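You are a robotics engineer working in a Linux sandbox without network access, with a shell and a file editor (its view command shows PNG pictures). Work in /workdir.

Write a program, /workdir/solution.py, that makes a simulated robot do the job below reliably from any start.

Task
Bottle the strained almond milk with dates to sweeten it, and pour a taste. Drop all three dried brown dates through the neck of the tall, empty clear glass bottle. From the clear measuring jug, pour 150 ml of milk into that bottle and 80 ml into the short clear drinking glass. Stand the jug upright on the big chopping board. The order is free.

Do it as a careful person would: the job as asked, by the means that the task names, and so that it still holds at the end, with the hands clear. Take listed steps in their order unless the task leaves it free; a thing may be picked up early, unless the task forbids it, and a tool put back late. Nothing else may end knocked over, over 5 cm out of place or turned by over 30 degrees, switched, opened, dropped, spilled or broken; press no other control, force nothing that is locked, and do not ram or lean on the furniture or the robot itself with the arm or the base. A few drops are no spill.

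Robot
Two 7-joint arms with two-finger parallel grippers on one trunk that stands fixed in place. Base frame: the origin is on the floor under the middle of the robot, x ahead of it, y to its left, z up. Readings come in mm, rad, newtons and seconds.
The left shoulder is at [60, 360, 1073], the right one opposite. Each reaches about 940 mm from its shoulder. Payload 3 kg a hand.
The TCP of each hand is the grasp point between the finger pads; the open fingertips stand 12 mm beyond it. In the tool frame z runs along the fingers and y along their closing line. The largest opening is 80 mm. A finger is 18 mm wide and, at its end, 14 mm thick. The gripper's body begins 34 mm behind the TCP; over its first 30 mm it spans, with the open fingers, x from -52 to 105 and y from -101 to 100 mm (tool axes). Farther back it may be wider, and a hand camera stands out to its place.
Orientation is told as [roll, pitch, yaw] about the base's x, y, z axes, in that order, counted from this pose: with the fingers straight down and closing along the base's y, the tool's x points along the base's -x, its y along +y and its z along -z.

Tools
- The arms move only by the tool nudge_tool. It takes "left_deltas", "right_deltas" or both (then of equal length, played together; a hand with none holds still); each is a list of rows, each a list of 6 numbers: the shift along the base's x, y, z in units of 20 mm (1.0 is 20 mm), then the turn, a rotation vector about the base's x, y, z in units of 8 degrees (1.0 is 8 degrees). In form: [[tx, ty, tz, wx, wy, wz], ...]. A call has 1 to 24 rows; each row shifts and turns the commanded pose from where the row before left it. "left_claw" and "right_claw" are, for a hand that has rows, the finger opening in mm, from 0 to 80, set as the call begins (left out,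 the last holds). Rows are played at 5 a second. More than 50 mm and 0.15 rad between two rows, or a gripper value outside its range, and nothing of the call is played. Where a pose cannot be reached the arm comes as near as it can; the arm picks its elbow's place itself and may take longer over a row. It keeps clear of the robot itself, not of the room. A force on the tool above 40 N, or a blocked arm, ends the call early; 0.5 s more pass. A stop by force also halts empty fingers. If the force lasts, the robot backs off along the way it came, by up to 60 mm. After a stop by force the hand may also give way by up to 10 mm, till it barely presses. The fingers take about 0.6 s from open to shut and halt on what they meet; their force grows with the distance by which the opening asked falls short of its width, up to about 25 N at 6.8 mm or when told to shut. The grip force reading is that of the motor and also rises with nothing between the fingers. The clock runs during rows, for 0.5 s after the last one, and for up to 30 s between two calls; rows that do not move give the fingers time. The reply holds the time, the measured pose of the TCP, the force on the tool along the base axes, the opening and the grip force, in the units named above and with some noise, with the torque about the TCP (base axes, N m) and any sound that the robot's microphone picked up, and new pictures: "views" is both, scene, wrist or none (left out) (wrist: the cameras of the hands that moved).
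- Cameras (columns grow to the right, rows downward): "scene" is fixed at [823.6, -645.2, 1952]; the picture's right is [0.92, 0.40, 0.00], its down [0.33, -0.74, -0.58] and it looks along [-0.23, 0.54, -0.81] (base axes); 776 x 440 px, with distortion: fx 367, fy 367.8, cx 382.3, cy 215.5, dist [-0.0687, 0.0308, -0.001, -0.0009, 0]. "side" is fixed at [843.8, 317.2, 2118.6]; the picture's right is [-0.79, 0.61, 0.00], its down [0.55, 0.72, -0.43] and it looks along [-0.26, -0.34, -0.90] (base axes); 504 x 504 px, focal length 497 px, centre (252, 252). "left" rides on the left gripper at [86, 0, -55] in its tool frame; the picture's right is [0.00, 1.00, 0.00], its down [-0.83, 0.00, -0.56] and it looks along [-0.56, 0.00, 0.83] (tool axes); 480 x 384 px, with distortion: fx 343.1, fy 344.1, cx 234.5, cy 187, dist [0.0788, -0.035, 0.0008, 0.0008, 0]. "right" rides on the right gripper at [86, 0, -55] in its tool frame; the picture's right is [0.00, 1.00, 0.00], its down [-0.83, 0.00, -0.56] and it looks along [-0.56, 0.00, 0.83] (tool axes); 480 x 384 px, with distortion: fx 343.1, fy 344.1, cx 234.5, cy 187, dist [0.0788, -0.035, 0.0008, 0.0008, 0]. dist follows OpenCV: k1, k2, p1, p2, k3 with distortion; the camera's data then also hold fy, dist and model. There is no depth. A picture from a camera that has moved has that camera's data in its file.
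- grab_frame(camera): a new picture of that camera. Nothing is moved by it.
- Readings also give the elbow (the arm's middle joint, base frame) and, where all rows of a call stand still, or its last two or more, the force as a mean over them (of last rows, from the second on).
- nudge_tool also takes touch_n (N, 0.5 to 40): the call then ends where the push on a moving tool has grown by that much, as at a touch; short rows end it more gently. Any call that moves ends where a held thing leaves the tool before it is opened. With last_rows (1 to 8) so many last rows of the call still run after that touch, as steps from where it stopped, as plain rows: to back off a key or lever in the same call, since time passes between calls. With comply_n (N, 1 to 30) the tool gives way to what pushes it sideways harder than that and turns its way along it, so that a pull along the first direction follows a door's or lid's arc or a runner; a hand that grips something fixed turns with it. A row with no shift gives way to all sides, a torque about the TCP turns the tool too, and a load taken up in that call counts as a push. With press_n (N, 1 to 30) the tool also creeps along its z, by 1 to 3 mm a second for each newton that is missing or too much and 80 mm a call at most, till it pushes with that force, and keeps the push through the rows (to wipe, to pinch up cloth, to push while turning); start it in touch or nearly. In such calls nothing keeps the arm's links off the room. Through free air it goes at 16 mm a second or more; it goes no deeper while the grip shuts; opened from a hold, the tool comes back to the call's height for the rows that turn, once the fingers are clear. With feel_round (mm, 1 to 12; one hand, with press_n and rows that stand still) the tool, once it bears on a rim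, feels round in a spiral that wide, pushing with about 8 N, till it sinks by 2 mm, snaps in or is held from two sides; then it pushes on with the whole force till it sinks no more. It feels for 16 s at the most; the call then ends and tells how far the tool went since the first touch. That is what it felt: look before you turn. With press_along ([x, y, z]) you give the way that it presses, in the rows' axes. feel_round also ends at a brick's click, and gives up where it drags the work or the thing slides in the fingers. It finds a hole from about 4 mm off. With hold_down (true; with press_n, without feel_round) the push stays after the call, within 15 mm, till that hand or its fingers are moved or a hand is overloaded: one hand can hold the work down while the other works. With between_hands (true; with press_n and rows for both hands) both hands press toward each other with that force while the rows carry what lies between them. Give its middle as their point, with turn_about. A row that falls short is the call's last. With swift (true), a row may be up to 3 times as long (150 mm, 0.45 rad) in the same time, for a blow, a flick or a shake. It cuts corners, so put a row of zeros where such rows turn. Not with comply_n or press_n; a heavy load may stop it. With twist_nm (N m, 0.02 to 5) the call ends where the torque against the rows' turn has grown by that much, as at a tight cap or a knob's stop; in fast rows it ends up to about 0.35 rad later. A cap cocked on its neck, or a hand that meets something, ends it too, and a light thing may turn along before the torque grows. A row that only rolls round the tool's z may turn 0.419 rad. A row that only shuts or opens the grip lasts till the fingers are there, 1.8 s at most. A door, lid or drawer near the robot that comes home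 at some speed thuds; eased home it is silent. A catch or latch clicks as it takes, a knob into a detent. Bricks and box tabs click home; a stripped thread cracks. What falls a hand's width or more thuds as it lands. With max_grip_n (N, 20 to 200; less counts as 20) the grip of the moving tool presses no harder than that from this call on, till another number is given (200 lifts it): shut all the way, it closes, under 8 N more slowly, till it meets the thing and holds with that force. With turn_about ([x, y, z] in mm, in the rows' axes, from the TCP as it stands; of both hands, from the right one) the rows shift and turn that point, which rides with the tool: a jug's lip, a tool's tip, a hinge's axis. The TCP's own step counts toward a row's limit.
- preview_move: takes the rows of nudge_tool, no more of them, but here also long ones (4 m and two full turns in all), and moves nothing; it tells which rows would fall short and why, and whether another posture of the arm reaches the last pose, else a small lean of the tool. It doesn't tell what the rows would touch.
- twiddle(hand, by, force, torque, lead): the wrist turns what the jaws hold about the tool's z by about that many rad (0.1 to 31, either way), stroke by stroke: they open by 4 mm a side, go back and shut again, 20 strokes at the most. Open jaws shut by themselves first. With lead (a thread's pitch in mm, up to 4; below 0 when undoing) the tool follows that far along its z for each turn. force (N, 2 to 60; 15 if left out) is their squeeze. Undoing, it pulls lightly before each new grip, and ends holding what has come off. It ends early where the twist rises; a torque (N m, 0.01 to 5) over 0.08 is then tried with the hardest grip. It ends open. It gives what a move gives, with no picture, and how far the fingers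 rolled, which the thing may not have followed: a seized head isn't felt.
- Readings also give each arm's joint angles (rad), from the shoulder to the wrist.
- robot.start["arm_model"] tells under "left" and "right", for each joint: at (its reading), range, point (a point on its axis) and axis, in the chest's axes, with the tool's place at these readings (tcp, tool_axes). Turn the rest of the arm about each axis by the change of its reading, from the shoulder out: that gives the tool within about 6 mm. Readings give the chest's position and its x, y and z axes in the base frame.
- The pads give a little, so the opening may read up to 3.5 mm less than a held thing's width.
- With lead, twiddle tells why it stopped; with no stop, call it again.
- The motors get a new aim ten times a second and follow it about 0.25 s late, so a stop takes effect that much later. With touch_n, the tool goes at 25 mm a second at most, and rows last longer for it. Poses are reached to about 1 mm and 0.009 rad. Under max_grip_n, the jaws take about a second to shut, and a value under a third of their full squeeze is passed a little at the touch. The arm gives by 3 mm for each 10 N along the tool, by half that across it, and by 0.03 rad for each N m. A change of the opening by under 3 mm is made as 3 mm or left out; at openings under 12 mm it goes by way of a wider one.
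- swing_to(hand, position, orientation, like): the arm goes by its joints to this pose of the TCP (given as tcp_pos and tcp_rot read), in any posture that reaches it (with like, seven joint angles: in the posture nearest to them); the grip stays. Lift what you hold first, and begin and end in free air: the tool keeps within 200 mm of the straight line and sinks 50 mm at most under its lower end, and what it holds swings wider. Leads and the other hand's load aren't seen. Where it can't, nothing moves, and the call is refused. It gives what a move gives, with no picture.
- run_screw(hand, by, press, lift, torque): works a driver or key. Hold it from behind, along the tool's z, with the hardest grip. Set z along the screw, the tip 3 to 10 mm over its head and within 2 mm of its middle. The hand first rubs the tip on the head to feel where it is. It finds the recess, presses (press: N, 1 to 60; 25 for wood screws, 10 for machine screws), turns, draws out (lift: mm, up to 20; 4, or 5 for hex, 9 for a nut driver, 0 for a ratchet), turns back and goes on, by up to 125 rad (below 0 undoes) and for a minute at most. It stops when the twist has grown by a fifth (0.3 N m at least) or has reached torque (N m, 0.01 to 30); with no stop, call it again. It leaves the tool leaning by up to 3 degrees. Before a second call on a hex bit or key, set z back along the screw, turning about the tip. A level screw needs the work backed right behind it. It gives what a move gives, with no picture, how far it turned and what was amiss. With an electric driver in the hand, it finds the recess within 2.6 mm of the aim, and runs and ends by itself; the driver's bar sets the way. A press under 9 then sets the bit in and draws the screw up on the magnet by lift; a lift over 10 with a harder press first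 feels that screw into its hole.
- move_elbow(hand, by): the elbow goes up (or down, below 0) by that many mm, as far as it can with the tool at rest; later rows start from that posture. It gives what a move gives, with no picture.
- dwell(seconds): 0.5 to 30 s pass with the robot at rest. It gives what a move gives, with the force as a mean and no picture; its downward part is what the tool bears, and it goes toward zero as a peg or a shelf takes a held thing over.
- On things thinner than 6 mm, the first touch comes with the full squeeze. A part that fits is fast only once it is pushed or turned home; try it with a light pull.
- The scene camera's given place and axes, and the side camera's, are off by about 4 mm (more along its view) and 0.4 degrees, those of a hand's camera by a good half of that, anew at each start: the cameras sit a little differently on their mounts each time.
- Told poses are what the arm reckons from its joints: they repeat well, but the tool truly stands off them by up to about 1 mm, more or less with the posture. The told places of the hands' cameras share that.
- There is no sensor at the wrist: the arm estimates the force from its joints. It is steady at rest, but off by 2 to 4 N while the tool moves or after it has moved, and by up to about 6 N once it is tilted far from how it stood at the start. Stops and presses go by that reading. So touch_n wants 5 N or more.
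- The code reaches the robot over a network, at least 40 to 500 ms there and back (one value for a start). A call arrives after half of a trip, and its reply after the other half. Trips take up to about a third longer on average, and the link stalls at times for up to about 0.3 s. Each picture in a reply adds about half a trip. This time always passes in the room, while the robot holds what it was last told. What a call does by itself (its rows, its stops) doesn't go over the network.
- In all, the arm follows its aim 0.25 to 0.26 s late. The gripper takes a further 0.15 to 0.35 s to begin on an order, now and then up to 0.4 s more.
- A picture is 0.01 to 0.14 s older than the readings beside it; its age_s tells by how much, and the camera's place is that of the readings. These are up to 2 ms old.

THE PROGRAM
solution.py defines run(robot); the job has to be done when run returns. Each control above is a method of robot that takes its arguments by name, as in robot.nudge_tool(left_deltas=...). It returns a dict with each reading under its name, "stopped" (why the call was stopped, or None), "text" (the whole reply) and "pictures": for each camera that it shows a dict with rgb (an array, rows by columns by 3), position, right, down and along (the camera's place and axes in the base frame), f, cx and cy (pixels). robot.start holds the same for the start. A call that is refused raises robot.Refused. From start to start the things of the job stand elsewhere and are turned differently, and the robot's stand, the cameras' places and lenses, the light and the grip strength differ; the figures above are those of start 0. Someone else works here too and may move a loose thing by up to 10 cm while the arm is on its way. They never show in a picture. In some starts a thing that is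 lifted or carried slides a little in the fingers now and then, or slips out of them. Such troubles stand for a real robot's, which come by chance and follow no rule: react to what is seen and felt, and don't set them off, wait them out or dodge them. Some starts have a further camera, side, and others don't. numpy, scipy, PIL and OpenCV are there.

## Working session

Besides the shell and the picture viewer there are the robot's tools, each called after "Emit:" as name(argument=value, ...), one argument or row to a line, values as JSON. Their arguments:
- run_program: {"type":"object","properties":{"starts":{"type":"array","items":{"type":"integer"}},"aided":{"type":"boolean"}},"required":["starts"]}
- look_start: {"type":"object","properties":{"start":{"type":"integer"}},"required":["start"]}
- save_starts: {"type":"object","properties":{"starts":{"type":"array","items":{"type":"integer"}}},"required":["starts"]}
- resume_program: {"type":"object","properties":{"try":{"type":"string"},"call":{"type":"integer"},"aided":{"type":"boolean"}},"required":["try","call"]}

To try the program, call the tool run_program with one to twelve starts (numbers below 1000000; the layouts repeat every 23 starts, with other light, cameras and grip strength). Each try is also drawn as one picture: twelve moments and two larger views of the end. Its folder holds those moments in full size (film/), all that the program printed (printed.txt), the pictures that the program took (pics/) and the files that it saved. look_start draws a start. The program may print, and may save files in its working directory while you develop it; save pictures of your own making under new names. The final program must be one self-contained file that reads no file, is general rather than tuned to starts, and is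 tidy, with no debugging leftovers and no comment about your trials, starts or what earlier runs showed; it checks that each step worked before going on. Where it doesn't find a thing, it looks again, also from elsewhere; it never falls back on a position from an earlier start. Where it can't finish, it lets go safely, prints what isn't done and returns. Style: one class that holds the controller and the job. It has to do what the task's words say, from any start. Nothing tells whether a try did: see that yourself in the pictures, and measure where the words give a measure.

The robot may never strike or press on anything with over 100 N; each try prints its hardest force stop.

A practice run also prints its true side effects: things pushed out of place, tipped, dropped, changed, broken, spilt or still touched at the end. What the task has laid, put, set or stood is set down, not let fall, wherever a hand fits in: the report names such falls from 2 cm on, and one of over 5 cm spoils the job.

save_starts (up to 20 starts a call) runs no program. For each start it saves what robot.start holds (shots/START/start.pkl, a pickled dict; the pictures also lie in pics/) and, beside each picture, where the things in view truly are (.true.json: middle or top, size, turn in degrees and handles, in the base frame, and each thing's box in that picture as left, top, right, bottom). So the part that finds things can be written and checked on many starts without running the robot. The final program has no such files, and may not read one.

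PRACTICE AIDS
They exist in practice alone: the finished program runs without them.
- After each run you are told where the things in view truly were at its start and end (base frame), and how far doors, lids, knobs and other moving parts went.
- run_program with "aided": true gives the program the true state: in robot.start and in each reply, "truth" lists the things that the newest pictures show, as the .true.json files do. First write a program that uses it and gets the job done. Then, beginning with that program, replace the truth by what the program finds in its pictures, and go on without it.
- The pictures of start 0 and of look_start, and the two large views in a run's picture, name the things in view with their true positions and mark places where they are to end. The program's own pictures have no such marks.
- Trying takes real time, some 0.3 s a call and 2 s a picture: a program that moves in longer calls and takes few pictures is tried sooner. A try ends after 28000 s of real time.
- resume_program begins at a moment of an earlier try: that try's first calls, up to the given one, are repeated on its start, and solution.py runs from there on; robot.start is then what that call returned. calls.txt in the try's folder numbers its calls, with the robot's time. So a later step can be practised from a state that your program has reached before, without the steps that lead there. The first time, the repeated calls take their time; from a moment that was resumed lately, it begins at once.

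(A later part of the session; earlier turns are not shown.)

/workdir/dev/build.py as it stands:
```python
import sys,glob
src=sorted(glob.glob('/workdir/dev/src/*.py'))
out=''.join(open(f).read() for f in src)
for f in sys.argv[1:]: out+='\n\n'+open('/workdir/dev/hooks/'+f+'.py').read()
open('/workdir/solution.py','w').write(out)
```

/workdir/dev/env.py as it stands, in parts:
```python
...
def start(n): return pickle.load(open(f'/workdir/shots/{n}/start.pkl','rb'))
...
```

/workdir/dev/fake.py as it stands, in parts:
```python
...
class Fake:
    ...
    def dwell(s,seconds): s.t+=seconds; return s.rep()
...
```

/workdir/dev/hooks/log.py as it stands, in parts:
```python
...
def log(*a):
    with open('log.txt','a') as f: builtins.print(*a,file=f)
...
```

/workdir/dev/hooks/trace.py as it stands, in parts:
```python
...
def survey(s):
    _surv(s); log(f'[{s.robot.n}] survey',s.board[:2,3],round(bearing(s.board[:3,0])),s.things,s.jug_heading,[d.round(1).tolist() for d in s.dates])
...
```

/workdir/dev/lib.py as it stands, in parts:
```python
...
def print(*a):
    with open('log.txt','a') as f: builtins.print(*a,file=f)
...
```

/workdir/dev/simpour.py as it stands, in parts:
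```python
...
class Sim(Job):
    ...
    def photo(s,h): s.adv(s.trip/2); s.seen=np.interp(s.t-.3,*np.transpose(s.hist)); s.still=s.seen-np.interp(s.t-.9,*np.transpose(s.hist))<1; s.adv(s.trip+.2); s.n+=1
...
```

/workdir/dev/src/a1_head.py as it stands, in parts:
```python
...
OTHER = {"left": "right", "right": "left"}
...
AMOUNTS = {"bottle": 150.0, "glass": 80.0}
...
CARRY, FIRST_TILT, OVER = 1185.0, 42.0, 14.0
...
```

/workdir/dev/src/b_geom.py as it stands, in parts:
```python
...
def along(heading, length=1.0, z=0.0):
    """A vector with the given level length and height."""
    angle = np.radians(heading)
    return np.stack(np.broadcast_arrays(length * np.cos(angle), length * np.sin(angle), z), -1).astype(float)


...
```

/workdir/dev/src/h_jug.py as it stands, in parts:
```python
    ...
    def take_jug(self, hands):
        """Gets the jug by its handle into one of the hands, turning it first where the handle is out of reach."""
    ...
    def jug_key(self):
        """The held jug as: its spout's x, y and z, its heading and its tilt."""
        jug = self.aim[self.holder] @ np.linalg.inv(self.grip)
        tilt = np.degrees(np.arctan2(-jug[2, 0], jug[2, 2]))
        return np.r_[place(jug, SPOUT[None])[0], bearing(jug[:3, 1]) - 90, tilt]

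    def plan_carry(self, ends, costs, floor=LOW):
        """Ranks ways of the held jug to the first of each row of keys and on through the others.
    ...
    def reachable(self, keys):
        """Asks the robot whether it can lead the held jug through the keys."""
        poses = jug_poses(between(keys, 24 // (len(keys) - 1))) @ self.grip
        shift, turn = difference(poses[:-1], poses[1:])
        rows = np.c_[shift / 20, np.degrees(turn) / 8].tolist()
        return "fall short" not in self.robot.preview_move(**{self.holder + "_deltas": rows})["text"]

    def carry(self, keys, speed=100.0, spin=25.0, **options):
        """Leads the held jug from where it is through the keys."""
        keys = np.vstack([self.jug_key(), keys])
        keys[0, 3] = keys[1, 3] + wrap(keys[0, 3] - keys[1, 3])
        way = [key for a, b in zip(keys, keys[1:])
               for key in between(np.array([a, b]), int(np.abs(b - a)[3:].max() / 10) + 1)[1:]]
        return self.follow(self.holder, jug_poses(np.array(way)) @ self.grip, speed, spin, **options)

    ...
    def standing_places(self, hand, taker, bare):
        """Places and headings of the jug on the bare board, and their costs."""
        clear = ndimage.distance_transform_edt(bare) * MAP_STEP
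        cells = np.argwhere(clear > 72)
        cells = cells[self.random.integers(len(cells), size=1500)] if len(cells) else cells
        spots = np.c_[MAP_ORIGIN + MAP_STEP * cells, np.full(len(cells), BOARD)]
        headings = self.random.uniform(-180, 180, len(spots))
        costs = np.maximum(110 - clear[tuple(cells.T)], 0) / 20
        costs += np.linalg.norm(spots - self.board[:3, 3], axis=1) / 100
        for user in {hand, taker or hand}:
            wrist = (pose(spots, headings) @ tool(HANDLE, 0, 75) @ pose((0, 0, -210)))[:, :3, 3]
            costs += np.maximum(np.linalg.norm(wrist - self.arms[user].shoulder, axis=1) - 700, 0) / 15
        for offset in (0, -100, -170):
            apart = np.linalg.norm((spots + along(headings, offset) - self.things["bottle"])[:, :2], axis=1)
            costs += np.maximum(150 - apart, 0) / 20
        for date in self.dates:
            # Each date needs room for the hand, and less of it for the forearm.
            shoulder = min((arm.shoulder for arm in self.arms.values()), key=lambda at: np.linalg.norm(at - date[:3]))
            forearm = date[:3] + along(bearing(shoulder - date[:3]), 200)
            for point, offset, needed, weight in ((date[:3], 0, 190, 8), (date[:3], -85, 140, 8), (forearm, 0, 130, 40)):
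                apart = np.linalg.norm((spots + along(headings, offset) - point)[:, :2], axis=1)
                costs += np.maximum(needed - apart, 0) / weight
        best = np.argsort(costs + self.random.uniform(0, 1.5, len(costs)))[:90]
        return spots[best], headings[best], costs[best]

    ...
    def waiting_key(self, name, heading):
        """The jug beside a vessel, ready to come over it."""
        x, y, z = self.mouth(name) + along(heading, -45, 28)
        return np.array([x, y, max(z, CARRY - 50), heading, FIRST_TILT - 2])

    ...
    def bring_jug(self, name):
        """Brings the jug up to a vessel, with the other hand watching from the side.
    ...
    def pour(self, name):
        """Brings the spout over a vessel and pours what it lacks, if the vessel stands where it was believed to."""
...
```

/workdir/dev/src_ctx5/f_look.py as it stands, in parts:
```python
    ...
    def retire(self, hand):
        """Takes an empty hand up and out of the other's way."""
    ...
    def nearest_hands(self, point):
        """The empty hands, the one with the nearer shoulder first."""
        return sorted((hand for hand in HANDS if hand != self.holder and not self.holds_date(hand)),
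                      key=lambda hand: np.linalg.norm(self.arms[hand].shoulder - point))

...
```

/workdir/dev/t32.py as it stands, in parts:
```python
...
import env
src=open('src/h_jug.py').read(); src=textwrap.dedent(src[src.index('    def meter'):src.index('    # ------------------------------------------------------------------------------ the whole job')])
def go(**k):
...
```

```bash
cd /workdir/dev; sed -i 's/self\.floor\b/self.seen_floor/g' src/*.py; sed -i 's/s\.floor\b/s.seen_floor/g' hooks/trace.py
python3 - <<'E'
def sub(f,a,b):
    s=open(f).read(); assert s.count(a)==1,(f,a,s.count(a)); open(f,'w').write(s.replace(a,b))
sub('src/h_jug.py','''            for point, offset, needed, weight in ((date[:3], 0, 190, 8), (date[:3], -85, 140, 8), (forearm, 0, 130, 40)):
                apart = np.linalg.norm((spots + along(headings, offset) - point)[:, :2], axis=1)
                costs += np.maximum(needed - apart, 0) / weight
''','''            costs += (lacking(date[:3], 0, 190) + lacking(date[:3], -85, 140)) / 8 + lacking(forearm, 0, 130) / 40
''')
sub('src/h_jug.py','''        for offset in (0, -100, -170):
            apart = np.linalg.norm((spots + along(headings, offset) - self.things["bottle"])[:, :2], axis=1)
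            costs += np.maximum(150 - apart, 0) / 20
''','''
        def lacking(point, offset, needed):
            """How much too near a point is to the place that lies so far ahead of the jug's middle."""
            return np.maximum(needed - np.linalg.norm((spots + along(headings, offset) - point)[:, :2], axis=1), 0)

        costs += sum(lacking(self.things["bottle"], offset, 150) for offset in (0, -100, -170)) / 20
''')
E
cat > hooks/calg.py <<'E'
BUDGET=3000
def job_main(j):
    j.survey(); j.take_jug(j.nearest_hands(j.things['jug']))
    if int(j.robot.start['pictures']['left']['position'][0]*10)%2:
        AMOUNTS['glass']=45.; j.pour('glass'); j.served.clear(); AMOUNTS['glass']=80.; log('TOP-UP')
    for k in range(2):
        if 'glass' not in j.served: j.pour('glass')
    hs=np.arange(0,360,15.); spot=j.board[:3,3]+(-110,-40,0)
    ends=np.array([[np.r_[spot[:2],CARRY,h,40],np.r_[spot[:2],1110,h,70],np.r_[spot[:2],1080,h,98]] for h in hs])
    for _,keys,joints in j.plan_carry(ends,np.zeros(len(hs)))[:6]:
        j.retire(OTHER[j.holder])
        if j.reachable(keys):
            j.carry(keys[1:4]); r=j.carry(keys[4:],spin=12); j.state=j.robot.dwell(seconds=2.5); log('dumped',r,j.jug_key(),j.things); break
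E
python3 build.py log stub2 trace; bash fakeall.sh | grep -v ^Done | cut -c1-100; grep -H "grip " /tmp/fake/0_*/log.txt | grep -v "90\. *0\.\]" | sed 's/.*fake\///; s/\/log.txt://'; python3 build.py log stub2 trace calg; cd ..; for s in 8 9 10 11 13 16 18 19 21 0 1 3; do python3 dev/fake.py $s >/dev/null; grep -E "dumped|TOP|END" /tmp/fake/0_$s/log.txt | cut -c1-150; done
```

```text
0 148 80 cpu 6 sim 213 drops 3 noroute 0 notarr 0 take:True | bring bottle:-150 | pour bottle:None |
1 144 78 cpu 6 sim 199 drops 3 noroute 0 notarr 0 take:True | bring bottle:-135 | pour bottle:None |
2 146 79 cpu 6 sim 211 drops 3 noroute 0 notarr 0 take:True | bring bottle:-135 | pour bottle:None |
3 143 78 cpu 6 sim 203 drops 3 noroute 0 notarr 0 take:True | bring bottle:-150 | pour bottle:None |
4 148 77 cpu 6 sim 210 drops 3 noroute 0 notarr 0 take:True | bring bottle:-135 | pour bottle:None |
5 145 79 cpu 7 sim 232 drops 3 noroute 0 notarr 0 take:True | bring bottle:None | pour bottle:None |
6 145 79 cpu 5 sim 208 drops 3 noroute 0 notarr 0 take:True | bring bottle:-120 | pour bottle:None |
7 145 79 cpu 6 sim 192 drops 3 noroute 0 notarr 0 take:True | bring bottle:-135 | pour bottle:None |
8 148 78 cpu 6 sim 210 drops 3 noroute 0 notarr 0 take:True | bring bottle:-150 | pour bottle:None |
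9 149 77 cpu 7 sim 203 drops 3 noroute 0 notarr 0 take:True | bring bottle:-135 | pour bottle:None |
10 145 78 cpu 6 sim 199 drops 3 noroute 0 notarr 0 take:True | bring bottle:-150 | pour bottle:None 
11 150 78 cpu 6 sim 203 drops 3 noroute 0 notarr 0 take:True | bring bottle:-135 | pour bottle:None 
12 142 81 cpu 6 sim 219 drops 3 noroute 0 notarr 0 turn left:None | take:True | bring bottle:-135 | 
13 143 78 cpu 6 sim 202 drops 3 noroute 0 notarr 0 take:True | bring bottle:-150 | pour bottle:None 
14 148 79 cpu 7 sim 232 drops 3 noroute 0 notarr 0 turn left:None | take:True | bring bottle:-150 | 
15 149 79 cpu 7 sim 236 drops 3 noroute 0 notarr 1 turn left:None | take:True | bring bottle:-105 | 
16 148 79 cpu 6 sim 206 drops 3 noroute 0 notarr 0 take:True | bring bottle:-135 | pour bottle:None 
17 142 80 cpu 6 sim 225 drops 3 noroute 0 notarr 0 turn left:None | take:True | bring bottle:-135 | 
18 149 79 cpu 6 sim 218 drops 3 noroute 0 notarr 0 take:True | bring bottle:-135 | pour bottle:None 
19 150 78 cpu 6 sim 201 drops 3 noroute 0 notarr 0 take:True | bring bottle:-150 | pour bottle:None 
20 147 79 cpu 6 sim 190 drops 3 noroute 0 notarr 0 take:True | bring bottle:-105 | pour bottle:None 
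21 147 78 cpu 6 sim 206 drops 3 noroute 0 notarr 0 take:True | bring bottle:-150 | pour bottle:None 
22 148 79 cpu 7 sim 241 drops 3 noroute 0 notarr 0 turn left:None | take:True | bring bottle:-150 | 
0_10   grip right [ 0. 90.  6.] [ 663. -240.  928.   97.] reach 615
0_15   grip right [ 0. 90. -6.] [ 842. -148.  928.   91.] reach 810
0_15   grip right [180. 120.   0.] [809. -21. 928.  90.] reach 822
0_20   grip right [ 0. 90. -6.] [ 842. -148.  928.   91.] reach 810
0_20   grip right [192. 120.   6.] [809. -21. 928.  90.] reach 822
0_6   grip right [ 0. 90. -6.] [ 842. -198.  928.   91.] reach 799
0_6   grip right [180. 120.   0.] [809. -71. 928.  90.] reach 803
0_9   grip right [ 0. 75.  0.] [759. -21. 928.  90.] reach 777
END {} set() 0 False 15 20.3
END {} set() 0 False 16 22.8
END {} set() 0 False 15 20.3
END {} set() 0 False 15 20.3
END {} set() 0 False 15 20.3
END {} set() 0 False 15 20.3
END {} set() 0 False 15 20.3
END {} set() 0 False 15 20.3
END {} set() 0 False 15 20.3
END {} set() 0 False 16 21.7
END {} set() 0 False 15 20.3
END {} set() 0 False 15 20.3Traceback (most recent call last):
  File "/workdir/dev/fake.py", line 67, in <module>
    try: run(f)
         ~~~^^^
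  File "<string>", line 1635, in run
  File "<string>", line 1647, in job_main
KeyError: 'position'
Traceback (most recent call last):
  File "/workdir/dev/fake.py", line 67, in <module>
    try: run(f)
         ~~~^^^
  File "<string>", line 1635, in run
  File "<string>", line 1647, in job_main
KeyError: 'position'
Traceback (most recent call last):
  File "/workdir/dev/fake.py", line 67, in <module>
    try: run(f)
         ~~~^^^
  File "<string>", line 1635, in run
  File "<string>", line 1647, in job_main
KeyError: 'position'
Traceback (most recent call last):
  File "/workdir/dev/fake.py", line 67, in <module>
    try: run(f)
         ~~~^^^
  File "<string>", line 1635, in run
  File "<string>", line 1647, in job_main
KeyError: 'position'
Traceback (most recent call last):
  File "/workdir/dev/fake.py", line 67, in <module>
    try: run(f)
         ~~~^^^
  File "<string>", line 1635, in run
  File "<string>", line 1647, in job_main
KeyError: 'position'
Traceback (most recent call last):
  File "/workdir/dev/fake.py", line 67, in <module>
    try: run(f)
         ~~~^^^
  File "<string>", line 1635, in run
  File "<string>", line 1647, in job_main
KeyError: 'position'
Traceback (most recent call last):
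  File "/workdir/dev/fake.py", line 67, in <module>
    try: run(f)
         ~~~^^^
  File "<string>", line 1635, in run
  File "<string>", line 1647, in job_main
KeyError: 'position'
Traceback (most recent call last):
  File "/workdir/dev/fake.py", line 67, in <module>
    try: run(f)
         ~~~^^^
  File "<string>", line 1635, in run
  File "<string>", line 1647, in job_main
KeyError: 'position'
Traceback (most recent call last):
  File "/workdir/dev/fake.py", line 67, in <module>
    try: run(f)
         ~~~^^^
  File "<string>", line 1635, in run
  File "<string>", line 1647, in job_main
KeyError: 'position'
Traceback (most recent call last):
  File "/workdir/dev/fake.py", line 67, in <module>
    try: run(f)
         ~~~^^^
  File "<string>", line 1635, in run
  File "<string>", line 1647, in job_main
KeyError: 'position'
Traceback (most recent call last):
  File "/workdir/dev/fake.py", line 67, in <module>
    try: run(f)
         ~~~^^^
  File "<string>", line 1635, in run
  File "<string>", line 1647, in job_main
KeyError: 'position'
Traceback (most recent call last):
  File "/workdir/dev/fake.py", line 67, in <module>
    try: run(f)
         ~~~^^^
  File "<string>", line 1635, in run
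  File "<string>", line 1647, in job_main
KeyError: 'position'
```

```bash
cd /workdir/dev; sed -i "s/j.robot.start\['pictures'\]\['left'\]\['position'\]\[0\]/j.robot.start['left_tcp_pos'][0]/" hooks/calg.py; python3 build.py log stub2 trace calg; cd ..; for s in 8 9 10 11 13 16 18 19 21 0 1 3; do python3 dev/fake.py $s 2>&1 | tail -1 | cut -c1-30; grep -E "dumped|TOP|END" /tmp/fake/0_$s/log.txt | cut -c1-90; done; cd dev; python3 build.py log trace calg
```

```text
8 0 77 cpu 2 sim 55 drops 0 no
END {'glass': np.float64(76.82949338347666)} {'glass'} 0 False 59 54.7
9 0 79 cpu 2 sim 61 drops 0 no
END {'glass': np.float64(77.57973745904678)} {'glass'} 0 False 65 60.7
10 0 80 cpu 4 sim 91 drops 0 n
TOP-UP
END {'glass': np.float64(80.14092749965171)} {'glass'} 0 False 109 90.6
11 0 79 cpu 2 sim 57 drops 0 n
END {'glass': np.float64(80.26197366943677)} {'glass'} 0 False 64 57.4
13 0 79 cpu 4 sim 86 drops 0 n
TOP-UP
END {'glass': np.float64(78.62593711938602)} {'glass'} 0 False 99 85.9
16 0 80 cpu 4 sim 90 drops 0 n
TOP-UP
END {'glass': np.float64(79.4401735906755)} {'glass'} 0 False 106 89.6
18 0 79 cpu 2 sim 65 drops 0 n
END {'glass': np.float64(78.9811746398594)} {'glass'} 0 False 67 64.9
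19 0 77 cpu 2 sim 58 drops 0 n
END {'glass': np.float64(76.82087124589636)} {'glass'} 0 False 60 57.7
21 0 78 cpu 4 sim 86 drops 0 n
TOP-UP
END {'glass': np.float64(78.05371832059835)} {'glass'} 0 False 103 85.8
0 0 77 cpu 2 sim 59 drops 0 no
END {'glass': np.float64(77.98626137628732)} {'glass'} 0 False 63 58.6
1 0 79 cpu 4 sim 86 drops 0 no
TOP-UP
END {'glass': np.float64(79.08582132798284)} {'glass'} 0 False 101 85.5
3 0 78 cpu 4 sim 82 drops 0 no
TOP-UP
END {'glass': np.float64(77.8780172367041)} {'glass'} 0 False 99 82.4
```

```bash
cd /workdir/dev; python3 - <<'E'
s=open('hooks/calg.py').read(); i=s.index('    hs=np.arange')
open('hooks/calg.py','w').write(s[:i]+'''    h=j.bring_jug('bottle')[0]
    k=j.waiting_key('bottle',h); k[:3]+=along(h,-55,0)
    j.carry(k); k[4]=100; r=j.carry(k,spin=20); j.state=j.robot.dwell(seconds=2.5); log('dumped',r,j.jug_key(),j.things); j.photo(OTHER[j.holder])
''')
E
python3 build.py log stub2 trace calg; cd ..; for s in 8 9 10 11 13 16 18 19 21 0 1 3; do python3 dev/fake.py $s >/dev/null; grep -E "dumped" /tmp/fake/0_$s/log.txt | sed 's/array//g'| cut -c1-170; done; cd dev; python3 build.py log trace calg
```

```text
dumped True [ 611.6    7.  1184.  -150.   100. ] {'bottle': ([525., -43., 920.]), 'jug': ([855.76, 195.37, 900.  ]), 'glass': ([510., 159., 900.]), 'funnel': ([505., 318.
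dumped True [ 675.6  128.  1184.  -150.   100. ] {'bottle': ([589.,  78., 920.]), 'jug': ([876.96, 247.81, 900.  ]), 'glass': ([543., 274., 900.]), 'funnel': ([555., 418.
dumped True [ 612.6   22.  1184.  -150.   100. ] {'bottle': ([526., -28., 920.]), 'jug': ([759.28, 205.55, 900.  ]), 'glass': ([473., 155., 900.]), 'funnel': ([505., 318.
dumped True [ 675.6   78.  1184.  -150.   100. ] {'bottle': ([589.,  28., 920.]), 'jug': ([784.57, 207.24, 900.  ]), 'glass': ([525., 223., 900.]), 'funnel': ([555., 368.
dumped True [ 625.6   28.  1184.  -150.   100. ] {'bottle': ([539., -22., 920.]), 'jug': ([755.98, 173.89, 900.  ]), 'glass': ([464., 139., 900.]), 'funnel': ([505., 318.
dumped True [ 675.6   78.  1184.  -150.   100. ] {'bottle': ([589.,  28., 920.]), 'jug': ([892.76, 230.37, 900.  ]), 'glass': ([483., 182., 900.]), 'funnel': ([555., 368.
dumped True [ 512.29  -88.71 1184.     45.    100.  ] {'bottle': ([583., -18., 920.]), 'jug': ([794.99, 242.41, 900.  ]), 'glass': ([590., 174., 900.]), 'funnel': ([555.,
dumped True [ 596.6   18.  1184.  -150.   100. ] {'bottle': ([510., -32., 920.]), 'jug': ([671., 173., 900.]), 'glass': ([525., 153., 900.]), 'funnel': ([505., 318., 900.
dumped True [ 675.6   78.  1184.  -150.   100. ] {'bottle': ([589.,  28., 920.]), 'jug': ([763.94, 219.48, 900.  ]), 'glass': ([509., 162., 900.]), 'funnel': ([555., 368.
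dumped True [ 675.6   78.  1184.  -150.   100. ] {'bottle': ([589.,  28., 920.]), 'jug': ([808.97, 228.81, 900.  ]), 'glass': ([544., 203., 900.]), 'funnel': ([555., 368.
dumped True [ 675.6   78.  1184.  -150.   100. ] {'bottle': ([589.,  28., 920.]), 'jug': ([762.26, 200.03, 900.  ]), 'glass': ([514., 200., 900.]), 'funnel': ([555., 368.
dumped True [ 685.59   53.88 1184.   -165.    100.  ] {'bottle': ([589.,  28., 920.]), 'jug': ([780.83, 214.37, 900.  ]), 'glass': ([585., 216., 900.]), 'funnel': ([555.,
```

Emit:
run_program(
  starts=[54,55,56,57,59,62,64,65,67,69,70,72],
  aided=true,
)

```text
start 54: the program ran to its end; ended at 105 s after 77 calls; force stops 0; side effects: measuring jug tipped; spilled 219 ml or g; measuring jug is still touched; something was spilt; picture: runs/023_start54/film.png
truly, at the start (base frame, mm): dried date middle [648.0, -264.0, 928.0], turned 93.0 degrees; glass bottle middle [525.0, -43.0, 1038.0], turned 93.0 degrees; dried date middle [739.0, -259.0, 927.0], turned 94.0 degrees; dried date middle [700.0, -134.0, 928.0], turned 93.0 degrees; measuring jug middle [840.0, 189.0, 972.0], turned -158.0 degrees; drinking glass middle [510.0, 159.0, 955.0], turned 176.0 degrees; big chopping board middle [651.0, -182.0, 910.0], turned 93.0 degrees
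truly, at the end (base frame, mm): dried date middle [648.0, -264.0, 928.0], turned 93.0 degrees; glass bottle middle [525.0, -43.0, 1038.0], turned 93.0 degrees; dried date middle [739.0, -259.0, 927.0], turned 94.0 degrees; dried date middle [700.0, -134.0, 928.0], turned 93.0 degrees; measuring jug middle [635.0, 65.0, 1279.0], turned -137.0 degrees; drinking glass middle [510.0, 159.0, 955.0], turned 176.0 degrees; big chopping board middle [651.0, -182.0, 910.0], turned 93.0 degrees; blender cup middle [731.0, -516.0, 984.0], turned 90.0 degrees; cinnamon stick middle [828.0, -317.0, 925.0], turned 30.0 degrees; cinnamon stick middle [843.0, -333.0, 925.0], turned 23.0 degrees; copper measuring scoop middle [870.0, -251.0, 931.0], turned 55.0 degrees; steel measuring cup middle [826.0, -170.0, 943.0], turned -118.0 degrees; bottle lid middle [460.0, 0.0, 926.0], turned 93.0 degrees
truly, parts that move: hanging ring turns from -80 (shut) to 80 (open) degrees: -0 at the start, -0 to -0 on the way, -0 at the end

start 55: the program ran to its end; ended at 94 s after 64 calls; force stops 0; side effects: measuring jug tipped; spilled 229 ml or g; measuring jug is still touched; something was spilt; picture: runs/023_start55/film.png
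truly, at the start (base frame, mm): dried date middle [701.0, -148.0, 928.0], turned 90.0 degrees; glass bottle middle [589.0, 78.0, 1038.0], turned 90.0 degrees; dried date middle [792.0, -148.0, 927.0], turned 91.0 degrees; dried date middle [759.0, -21.0, 928.0], turned 90.0 degrees; measuring jug middle [860.0, 249.0, 972.0], turned 176.0 degrees; drinking glass middle [543.0, 274.0, 955.0], turned -148.0 degrees; big chopping board middle [708.0, -67.0, 910.0], turned 90.0 degrees; bottle lid middle [526.0, 124.0, 926.0], turned 90.0 degrees
truly, at the end (base frame, mm): dried date middle [701.0, -148.0, 928.0], turned 90.0 degrees; glass bottle middle [589.0, 78.0, 1038.0], turned 90.0 degrees; dried date middle [792.0, -148.0, 927.0], turned 91.0 degrees; dried date middle [759.0, -21.0, 928.0], turned 90.0 degrees; measuring jug middle [738.0, 116.0, 1281.0], turned -167.0 degrees; drinking glass middle [543.0, 274.0, 955.0], turned -148.0 degrees; big chopping board middle [708.0, -67.0, 910.0], turned 90.0 degrees; cinnamon stick middle [878.0, -210.0, 925.0], turned 27.0 degrees; cinnamon stick middle [892.0, -228.0, 925.0], turned 20.0 degrees; blender cup middle [781.0, -466.0, 984.0], turned 90.0 degrees; copper measuring scoop middle [923.0, -147.0, 931.0], turned 52.0 degrees; bottle lid middle [526.0, 124.0, 926.0], turned 90.0 degrees; steel measuring cup middle [883.0, -63.0, 943.0], turned -121.0 degrees
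truly, parts that move: hanging ring turns from -80 (shut) to 80 (open) degrees: -0 at the start, -0 to -0 on the way, -0 at the end

start 56: the program ran to its end; ended at 124 s after 95 calls; force stops 0; side effects: measuring jug tipped; spilled 214 ml or g; measuring jug is still touched; something was spilt; picture: runs/023_start56/film.png
truly, at the start (base frame, mm): dried date middle [663.0, -240.0, 928.0], turned 97.0 degrees; glass bottle middle [526.0, -28.0, 1038.0], turned 97.0 degrees; dried date middle [754.0, -229.0, 927.0], turned 98.0 degrees; dried date middle [706.0, -107.0, 928.0], turned 97.0 degrees; measuring jug middle [744.0, 213.0, 972.0], turned 154.0 degrees; drinking glass middle [473.0, 155.0, 955.0], turned -179.0 degrees; big chopping board middle [661.0, -158.0, 910.0], turned 97.0 degrees
truly, at the end (base frame, mm): dried date middle [663.0, -240.0, 928.0], turned 97.0 degrees; glass bottle middle [526.0, -28.0, 1038.0], turned 97.0 degrees; dried date middle [754.0, -229.0, 927.0], turned 98.0 degrees; dried date middle [706.0, -107.0, 928.0], turned 97.0 degrees; measuring jug middle [658.0, 48.0, 1282.0], turned -150.0 degrees; drinking glass middle [473.0, 155.0, 955.0], turned -179.0 degrees; big chopping board middle [661.0, -158.0, 910.0], turned 97.0 degrees; blender cup middle [731.0, -516.0, 984.0], turned 90.0 degrees; cinnamon stick middle [847.0, -280.0, 925.0], turned 34.0 degrees; cinnamon stick middle [863.0, -296.0, 925.0], turned 27.0 degrees; copper measuring scoop middle [884.0, -212.0, 931.0], turned 59.0 degrees; steel measuring cup middle [835.0, -134.0, 943.0], turned -114.0 degrees; bottle lid middle [458.0, 10.0, 926.0], turned 97.0 degrees
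truly, parts that move: hanging ring turns from -80 (shut) to 80 (open) degrees: -0 at the start, -0 to -0 on the way, -0 at the end

start 57: the program ran to its end; ended at 113 s after 99 calls; force stops 0; side effects: measuring jug tipped; spilled 233 ml or g; measuring jug is still touched; something was spilt; picture: runs/023_start57/film.png
truly, at the start (base frame, mm): dried date middle [701.0, -198.0, 928.0], turned 90.0 degrees; glass bottle middle [589.0, 28.0, 1038.0], turned 90.0 degrees; dried date middle [792.0, -198.0, 927.0], turned 91.0 degrees; dried date middle [759.0, -71.0, 928.0], turned 90.0 degrees; measuring jug middle [770.0, 216.0, 972.0], turned 149.0 degrees; drinking glass middle [525.0, 223.0, 955.0], turned 100.0 degrees; big chopping board middle [708.0, -117.0, 910.0], turned 90.0 degrees
truly, at the end (base frame, mm): dried date middle [701.0, -198.0, 928.0], turned 90.0 degrees; glass bottle middle [589.0, 28.0, 1038.0], turned 90.0 degrees; dried date middle [792.0, -198.0, 927.0], turned 91.0 degrees; dried date middle [759.0, -71.0, 928.0], turned 90.0 degrees; measuring jug middle [720.0, 105.0, 1274.0], turned -151.0 degrees; drinking glass middle [525.0, 223.0, 955.0], turned 100.0 degrees; big chopping board middle [708.0, -117.0, 910.0], turned 90.0 degrees; cinnamon stick middle [878.0, -260.0, 925.0], turned 27.0 degrees; cinnamon stick middle [892.0, -278.0, 925.0], turned 20.0 degrees; copper measuring scoop middle [923.0, -197.0, 931.0], turned 52.0 degrees; blender cup middle [781.0, -516.0, 984.0], turned 90.0 degrees; bottle lid middle [526.0, 74.0, 926.0], turned 90.0 degrees; steel measuring cup middle [883.0, -113.0, 943.0], turned -121.0 degrees
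truly, parts that move: hanging ring turns from -80 (shut) to 80 (open) degrees: -0 at the start, -0 to -0 on the way, -0 at the end

start 59: the program ran to its end; ended at 136 s after 112 calls; force stops 0; side effects: measuring jug tipped; spilled 221 ml or g; measuring jug is still touched; something was spilt; picture: runs/023_start59/film.png
truly, at the start (base frame, mm): dried date middle [650.0, -249.0, 928.0], turned 90.0 degrees; glass bottle middle [539.0, -22.0, 1038.0], turned 90.0 degrees; dried date middle [742.0, -248.0, 927.0], turned 91.0 degrees; dried date middle [709.0, -121.0, 928.0], turned 90.0 degrees; measuring jug middle [739.0, 173.0, 972.0], turned -177.0 degrees; drinking glass middle [464.0, 139.0, 955.0], turned 32.0 degrees; big chopping board middle [658.0, -167.0, 910.0], turned 90.0 degrees
truly, at the end (base frame, mm): dried date middle [650.0, -249.0, 928.0], turned 90.0 degrees; glass bottle middle [539.0, -22.0, 1038.0], turned 90.0 degrees; dried date middle [742.0, -248.0, 927.0], turned 91.0 degrees; dried date middle [709.0, -121.0, 928.0], turned 90.0 degrees; measuring jug middle [673.0, 58.0, 1278.0], turned -150.0 degrees; drinking glass middle [464.0, 139.0, 955.0], turned 32.0 degrees; big chopping board middle [658.0, -167.0, 910.0], turned 90.0 degrees; cinnamon stick middle [828.0, -311.0, 925.0], turned 27.0 degrees; cinnamon stick middle [842.0, -328.0, 925.0], turned 20.0 degrees; copper measuring scoop middle [873.0, -247.0, 931.0], turned 52.0 degrees; steel measuring cup middle [833.0, -164.0, 943.0], turned -121.0 degrees; blender cup middle [731.0, -566.0, 984.0], turned 90.0 degrees; bottle lid middle [476.0, 23.0, 926.0], turned 90.0 degrees
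truly, parts that move: hanging ring turns from -80 (shut) to 80 (open) degrees: -0 at the start, -0 to -0 on the way, -0 at the end

start 62: the program ran to its end; ended at 109 s after 66 calls; force stops 0; side effects: measuring jug tipped; spilled 216 ml or g; measuring jug is still touched; something was spilt; picture: runs/023_start62/film.png
truly, at the start (base frame, mm): dried date middle [700.0, -199.0, 928.0], turned 90.0 degrees; glass bottle middle [589.0, 28.0, 1038.0], turned 90.0 degrees; dried date middle [792.0, -198.0, 927.0], turned 91.0 degrees; dried date middle [759.0, -71.0, 928.0], turned 90.0 degrees; measuring jug middle [877.0, 224.0, 972.0], turned -158.0 degrees; drinking glass middle [483.0, 182.0, 955.0], turned 135.0 degrees; big chopping board middle [708.0, -117.0, 910.0], turned 90.0 degrees
truly, at the end (base frame, mm): dried date middle [700.0, -199.0, 928.0], turned 90.0 degrees; glass bottle middle [589.0, 28.0, 1038.0], turned 90.0 degrees; dried date middle [792.0, -198.0, 927.0], turned 91.0 degrees; dried date middle [759.0, -71.0, 928.0], turned 90.0 degrees; measuring jug middle [722.0, 106.0, 1279.0], turned -149.0 degrees; drinking glass middle [483.0, 182.0, 955.0], turned 135.0 degrees; big chopping board middle [708.0, -117.0, 910.0], turned 90.0 degrees; cinnamon stick middle [878.0, -261.0, 925.0], turned 27.0 degrees; cinnamon stick middle [892.0, -278.0, 925.0], turned 20.0 degrees; copper measuring scoop middle [923.0, -197.0, 931.0], turned 52.0 degrees; blender cup middle [781.0, -516.0, 984.0], turned 90.0 degrees; bottle lid middle [526.0, 73.0, 926.0], turned 90.0 degrees; steel measuring cup middle [883.0, -114.0, 943.0], turned -121.0 degrees
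truly, parts that move: hanging ring turns from -80 (shut) to 80 (open) degrees: -0 at the start, -0 to -0 on the way, -0 at the end

start 64: the program ran to its end; ended at 127 s after 103 calls; force stops 0; side effects: measuring jug tipped; spilled 225 ml or g; measuring jug is still touched; something was spilt; picture: runs/023_start64/film.png
truly, at the start (base frame, mm): dried date middle [673.0, -254.0, 928.0], turned 85.0 degrees; glass bottle middle [583.0, -18.0, 1038.0], turned 85.0 degrees; dried date middle [764.0, -262.0, 927.0], turned 85.0 degrees; dried date middle [743.0, -132.0, 928.0], turned 85.0 degrees; measuring jug middle [778.0, 243.0, 972.0], turned 178.0 degrees; drinking glass middle [590.0, 174.0, 955.0], turned 49.0 degrees; big chopping board middle [688.0, -173.0, 910.0], turned 85.0 degrees
truly, at the end (base frame, mm): dried date middle [673.0, -254.0, 928.0], turned 85.0 degrees; glass bottle middle [583.0, -18.0, 1038.0], turned 85.0 degrees; dried date middle [764.0, -262.0, 927.0], turned 85.0 degrees; dried date middle [743.0, -132.0, 928.0], turned 85.0 degrees; measuring jug middle [714.0, 58.0, 1281.0], turned -151.0 degrees; drinking glass middle [590.0, 174.0, 955.0], turned 49.0 degrees; big chopping board middle [688.0, -173.0, 910.0], turned 85.0 degrees; cinnamon stick middle [844.0, -332.0, 925.0], turned 22.0 degrees; blender cup middle [781.0, -516.0, 984.0], turned 90.0 degrees; cinnamon stick middle [856.0, -350.0, 925.0], turned 15.0 degrees; copper measuring scoop middle [895.0, -273.0, 931.0], turned 47.0 degrees; steel measuring cup middle [863.0, -186.0, 943.0], turned -126.0 degrees; bottle lid middle [524.0, 33.0, 926.0], turned 85.0 degrees
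truly, parts that move: hanging ring turns from -80 (shut) to 80 (open) degrees: -0 at the start, -0 to -0 on the way, -0 at the end

start 65: the program ran to its end; ended at 89 s after 70 calls; force stops 0; side effects: measuring jug tipped; spilled 206 ml or g; measuring jug is still touched; something was spilt; picture: runs/023_start65/film.png
truly, at the start (base frame, mm): dried date middle [639.0, -250.0, 928.0], turned 94.0 degrees; glass bottle middle [510.0, -32.0, 1038.0], turned 94.0 degrees; dried date middle [729.0, -243.0, 927.0], turned 95.0 degrees; dried date middle [687.0, -119.0, 928.0], turned 95.0 degrees; measuring jug middle [671.0, 190.0, 972.0], turned 90.0 degrees; drinking glass middle [525.0, 153.0, 955.0], turned -47.0 degrees; big chopping board middle [640.0, -168.0, 910.0], turned 95.0 degrees
truly, at the end (base frame, mm): dried date middle [639.0, -250.0, 928.0], turned 94.0 degrees; glass bottle middle [510.0, -32.0, 1038.0], turned 94.0 degrees; dried date middle [729.0, -243.0, 927.0], turned 95.0 degrees; dried date middle [687.0, -119.0, 928.0], turned 95.0 degrees; measuring jug middle [644.0, 46.0, 1280.0], turned -151.0 degrees; drinking glass middle [525.0, 153.0, 955.0], turned -47.0 degrees; big chopping board middle [640.0, -168.0, 910.0], turned 95.0 degrees; cinnamon stick middle [820.0, -298.0, 925.0], turned 31.0 degrees; cinnamon stick middle [836.0, -315.0, 925.0], turned 24.0 degrees; copper measuring scoop middle [860.0, -232.0, 931.0], turned 56.0 degrees; steel measuring cup middle [815.0, -152.0, 943.0], turned -117.0 degrees; blender cup middle [731.0, -566.0, 984.0], turned 90.0 degrees; bottle lid middle [444.0, 8.0, 926.0], turned 94.0 degrees
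truly, parts that move: hanging ring turns from -80 (shut) to 80 (open) degrees: -0 at the start, -0 to -0 on the way, -0 at the end

start 67: the program ran to its end; ended at 121 s after 99 calls; force stops 0; side effects: measuring jug tipped; spilled 201 ml or g; measuring jug is still touched; something was spilt; picture: runs/023_start67/film.png
truly, at the start (base frame, mm): dried date middle [700.0, -199.0, 928.0], turned 90.0 degrees; glass bottle middle [589.0, 28.0, 1038.0], turned 90.0 degrees; dried date middle [792.0, -198.0, 927.0], turned 91.0 degrees; dried date middle [759.0, -71.0, 928.0], turned 90.0 degrees; measuring jug middle [747.0, 218.0, 972.0], turned -175.0 degrees; drinking glass middle [509.0, 162.0, 955.0], turned 2.0 degrees; big chopping board middle [708.0, -117.0, 910.0], turned 90.0 degrees
truly, at the end (base frame, mm): dried date middle [700.0, -199.0, 928.0], turned 90.0 degrees; glass bottle middle [589.0, 28.0, 1038.0], turned 90.0 degrees; dried date middle [792.0, -198.0, 927.0], turned 91.0 degrees; dried date middle [759.0, -71.0, 928.0], turned 90.0 degrees; measuring jug middle [722.0, 102.0, 1280.0], turned -152.0 degrees; drinking glass middle [509.0, 162.0, 955.0], turned 2.0 degrees; big chopping board middle [708.0, -117.0, 910.0], turned 90.0 degrees; cinnamon stick middle [878.0, -261.0, 925.0], turned 27.0 degrees; cinnamon stick middle [892.0, -278.0, 925.0], turned 20.0 degrees; copper measuring scoop middle [923.0, -197.0, 931.0], turned 52.0 degrees; blender cup middle [781.0, -516.0, 984.0], turned 90.0 degrees; bottle lid middle [526.0, 73.0, 926.0], turned 90.0 degrees; steel measuring cup middle [883.0, -114.0, 943.0], turned -121.0 degrees
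truly, parts that move: hanging ring turns from -80 (shut) to 80 (open) degrees: -0 at the start, -0 to -0 on the way, -0 at the end

start 69: the program ran to its end; ended at 96 s after 64 calls; force stops 0; side effects: measuring jug tipped; spilled 200 ml or g; measuring jug is still touched; something was spilt; picture: runs/023_start69/film.png
truly, at the start (base frame, mm): dried date middle [700.0, -199.0, 928.0], turned 90.0 degrees; glass bottle middle [589.0, 28.0, 1038.0], turned 90.0 degrees; dried date middle [792.0, -198.0, 927.0], turned 91.0 degrees; dried date middle [759.0, -71.0, 928.0], turned 90.0 degrees; measuring jug middle [793.0, 223.0, 972.0], turned -160.0 degrees; drinking glass middle [544.0, 203.0, 955.0], turned -172.0 degrees; big chopping board middle [708.0, -117.0, 910.0], turned 90.0 degrees
truly, at the end (base frame, mm): dried date middle [700.0, -199.0, 928.0], turned 90.0 degrees; glass bottle middle [589.0, 28.0, 1038.0], turned 90.0 degrees; dried date middle [792.0, -198.0, 927.0], turned 91.0 degrees; dried date middle [759.0, -71.0, 928.0], turned 90.0 degrees; measuring jug middle [721.0, 102.0, 1282.0], turned -150.0 degrees; drinking glass middle [544.0, 203.0, 955.0], turned -172.0 degrees; big chopping board middle [708.0, -117.0, 910.0], turned 90.0 degrees; cinnamon stick middle [878.0, -261.0, 925.0], turned 27.0 degrees; cinnamon stick middle [892.0, -278.0, 925.0], turned 20.0 degrees; blender cup middle [781.0, -516.0, 984.0], turned 90.0 degrees; copper measuring scoop middle [923.0, -197.0, 931.0], turned 52.0 degrees; bottle lid middle [526.0, 73.0, 926.0], turned 90.0 degrees; steel measuring cup middle [883.0, -114.0, 943.0], turned -121.0 degrees
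truly, parts that move: hanging ring turns from -80 (shut) to 80 (open) degrees: -0 at the start, -0 to -0 on the way, -0 at the end

start 70: the program ran to its end; ended at 141 s after 116 calls; force stops 0; side effects: measuring jug tipped; spilled 207 ml or g; measuring jug is still touched; something was spilt; picture: runs/023_start70/film.png
truly, at the start (base frame, mm): dried date middle [700.0, -199.0, 928.0], turned 90.0 degrees; glass bottle middle [589.0, 28.0, 1038.0], turned 90.0 degrees; dried date middle [792.0, -198.0, 927.0], turned 91.0 degrees; dried date middle [759.0, -71.0, 928.0], turned 90.0 degrees; measuring jug middle [746.0, 205.0, 972.0], turned 163.0 degrees; drinking glass middle [514.0, 200.0, 955.0], turned -32.0 degrees; big chopping board middle [708.0, -117.0, 910.0], turned 90.0 degrees
truly, at the end (base frame, mm): dried date middle [700.0, -199.0, 928.0], turned 90.0 degrees; glass bottle middle [589.0, 28.0, 1038.0], turned 90.0 degrees; dried date middle [792.0, -198.0, 927.0], turned 91.0 degrees; dried date middle [759.0, -71.0, 928.0], turned 90.0 degrees; measuring jug middle [736.0, 69.0, 1280.0], turned -164.0 degrees; drinking glass middle [514.0, 200.0, 955.0], turned -32.0 degrees; big chopping board middle [708.0, -117.0, 910.0], turned 90.0 degrees; cinnamon stick middle [878.0, -261.0, 925.0], turned 27.0 degrees; cinnamon stick middle [892.0, -278.0, 925.0], turned 20.0 degrees; copper measuring scoop middle [923.0, -197.0, 931.0], turned 52.0 degrees; blender cup middle [781.0, -516.0, 984.0], turned 90.0 degrees; bottle lid middle [526.0, 73.0, 926.0], turned 90.0 degrees; steel measuring cup middle [883.0, -114.0, 943.0], turned -121.0 degrees
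truly, parts that move: hanging ring turns from -80 (shut) to 80 (open) degrees: -0 at the start, -0 to -0 on the way, -0 at the end

start 72: the program ran to its end; ended at 90 s after 65 calls; force stops 0; side effects: measuring jug tipped; spilled 205 ml or g; measuring jug is still touched; something was spilt; picture: runs/023_start72/film.png
truly, at the start (base frame, mm): dried date middle [700.0, -199.0, 928.0], turned 90.0 degrees; glass bottle middle [589.0, 28.0, 1038.0], turned 90.0 degrees; dried date middle [792.0, -198.0, 927.0], turned 91.0 degrees; dried date middle [759.0, -71.0, 928.0], turned 90.0 degrees; measuring jug middle [764.0, 212.0, 972.0], turned -172.0 degrees; drinking glass middle [585.0, 216.0, 955.0], turned 23.0 degrees; big chopping board middle [708.0, -117.0, 910.0], turned 90.0 degrees
truly, at the end (base frame, mm): dried date middle [700.0, -199.0, 928.0], turned 90.0 degrees; glass bottle middle [589.0, 28.0, 1038.0], turned 90.0 degrees; dried date middle [792.0, -198.0, 927.0], turned 91.0 degrees; dried date middle [759.0, -71.0, 928.0], turned 90.0 degrees; measuring jug middle [723.0, 106.0, 1281.0], turned -151.0 degrees; drinking glass middle [585.0, 216.0, 955.0], turned 23.0 degrees; big chopping board middle [708.0, -117.0, 910.0], turned 90.0 degrees; cinnamon stick middle [878.0, -261.0, 925.0], turned 27.0 degrees; cinnamon stick middle [892.0, -278.0, 925.0], turned 20.0 degrees; copper measuring scoop middle [923.0, -197.0, 931.0], turned 52.0 degrees; blender cup middle [781.0, -516.0, 984.0], turned 90.0 degrees; bottle lid middle [526.0, 73.0, 926.0], turned 90.0 degrees; steel measuring cup middle [883.0, -114.0, 943.0], turned -121.0 degrees
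truly, parts that move: hanging ring turns from -80 (shut) to 80 (open) degrees: -0 at the start, -0 to -0 on the way, -0 at the end
```

```bash
cd /workdir; python3 - <<'E'
import re
V0={54:305,55:309,56:297,57:314,59:300,62:297,64:311,65:286,67:283,69:286,70:287,72:285}
sp={54:219,55:229,56:214,57:233,59:221,62:216,64:225,65:206,67:201,69:200,70:207,72:205}
for s in V0:
    L=open(f'runs/023_start{s}/log.txt').read().split('\n')
    rd=[l for l in L if ' glass tilt' in l]
    print(s,'true',V0[s]-sp[s],'believed',re.search(r'\(([\d.]{4})',[l for l in L if l.startswith('END')][0]).group(1),'last reads',[l.split('read ')[1].split(' ')[0] for l in rd[-3:]],'n',len(rd),'floor',rd[-1].split('floor ')[1][:4],[l.strip()[:40] for l in L if 'top-up read' in l or 'STOP' in l or 'refit' in l or 'False' in l and 'END' not in l], "served" if "{'glass'}" in L[-2] else 'NOT')
E
```

```text
54 true 86 believed 84.2 last reads ['33.8', '33.5', '33.3'] n 13 floor 11.3 ['[14 t=23.6] STOP nudge_tool stopped in r', '[18 t=30.6] lift_jug [] -> False 30.6s', 'held refit (array([-1.  ,  0.5 ,  5.25])'] served
55 true 80 believed 79.2 last reads ['31.8', '31.3', '31.3'] n 12 floor 9.1  [] served
56 true 83 believed 81.4 last reads ['32.2', '32.2', '33.0'] n 23 floor 9.1  ['top-up read 17.783333333333335'] served
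57 true 81 believed 82.0 last reads ['4.4', '4.6', '32.3'] n 24 floor 10.2 ['held refit (array([-1.5 ,  2.25,  5.62])', 'top-up read 17.583333333333332'] served
59 true 79 believed 78.7 last reads ['31.1', '30.5', '32.3'] n 23 floor 8.8  ['[15 t=24.1] STOP nudge_tool stopped in r', '[19] confirm jug False [729. 173. 900.] ', '[19 t=31.1] lift_jug [] -> False 42.1s', 'held refit (array([-2.25,  0.25,  1.62])', 'held refit (array([-3. ,  2.5,  1.5]), n', 'top-up read 18.883333333333333'] served
62 true 81 believed 83.4 last reads ['32.7', '33.0', '33.0'] n 12 floor 8.7  ['held refit (array([0.75, 0.5 , 2.  ]), n'] served
64 true 86 believed 84.9 last reads ['34.1', '34.1', '33.6'] n 26 floor 10.6 ['top-up read 17.783333333333335'] served
65 true 80 believed 79.2 last reads ['31.8', '31.3', '31.4'] n 14 floor 9.9  ['held refit (array([0.25, 3.75, 3.88]), n'] served
67 true 82 believed 82.9 last reads ['33.0', '33.0', '32.4'] n 25 floor 9.7  ['top-up read 17.183333333333334'] served
69 true 86 believed 85.9 last reads ['34.4', '33.9', '33.8'] n 13 floor 8.4  [] served
70 true 80 believed 80.4 last reads ['33.4', '33.8', '31.5'] n 33 floor 8.8  ['top-up read 18.95'] served
72 true 80 believed 79.6 last reads ['32.8', '32.1', '31.2'] n 13 floor 8.0  [] served
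```

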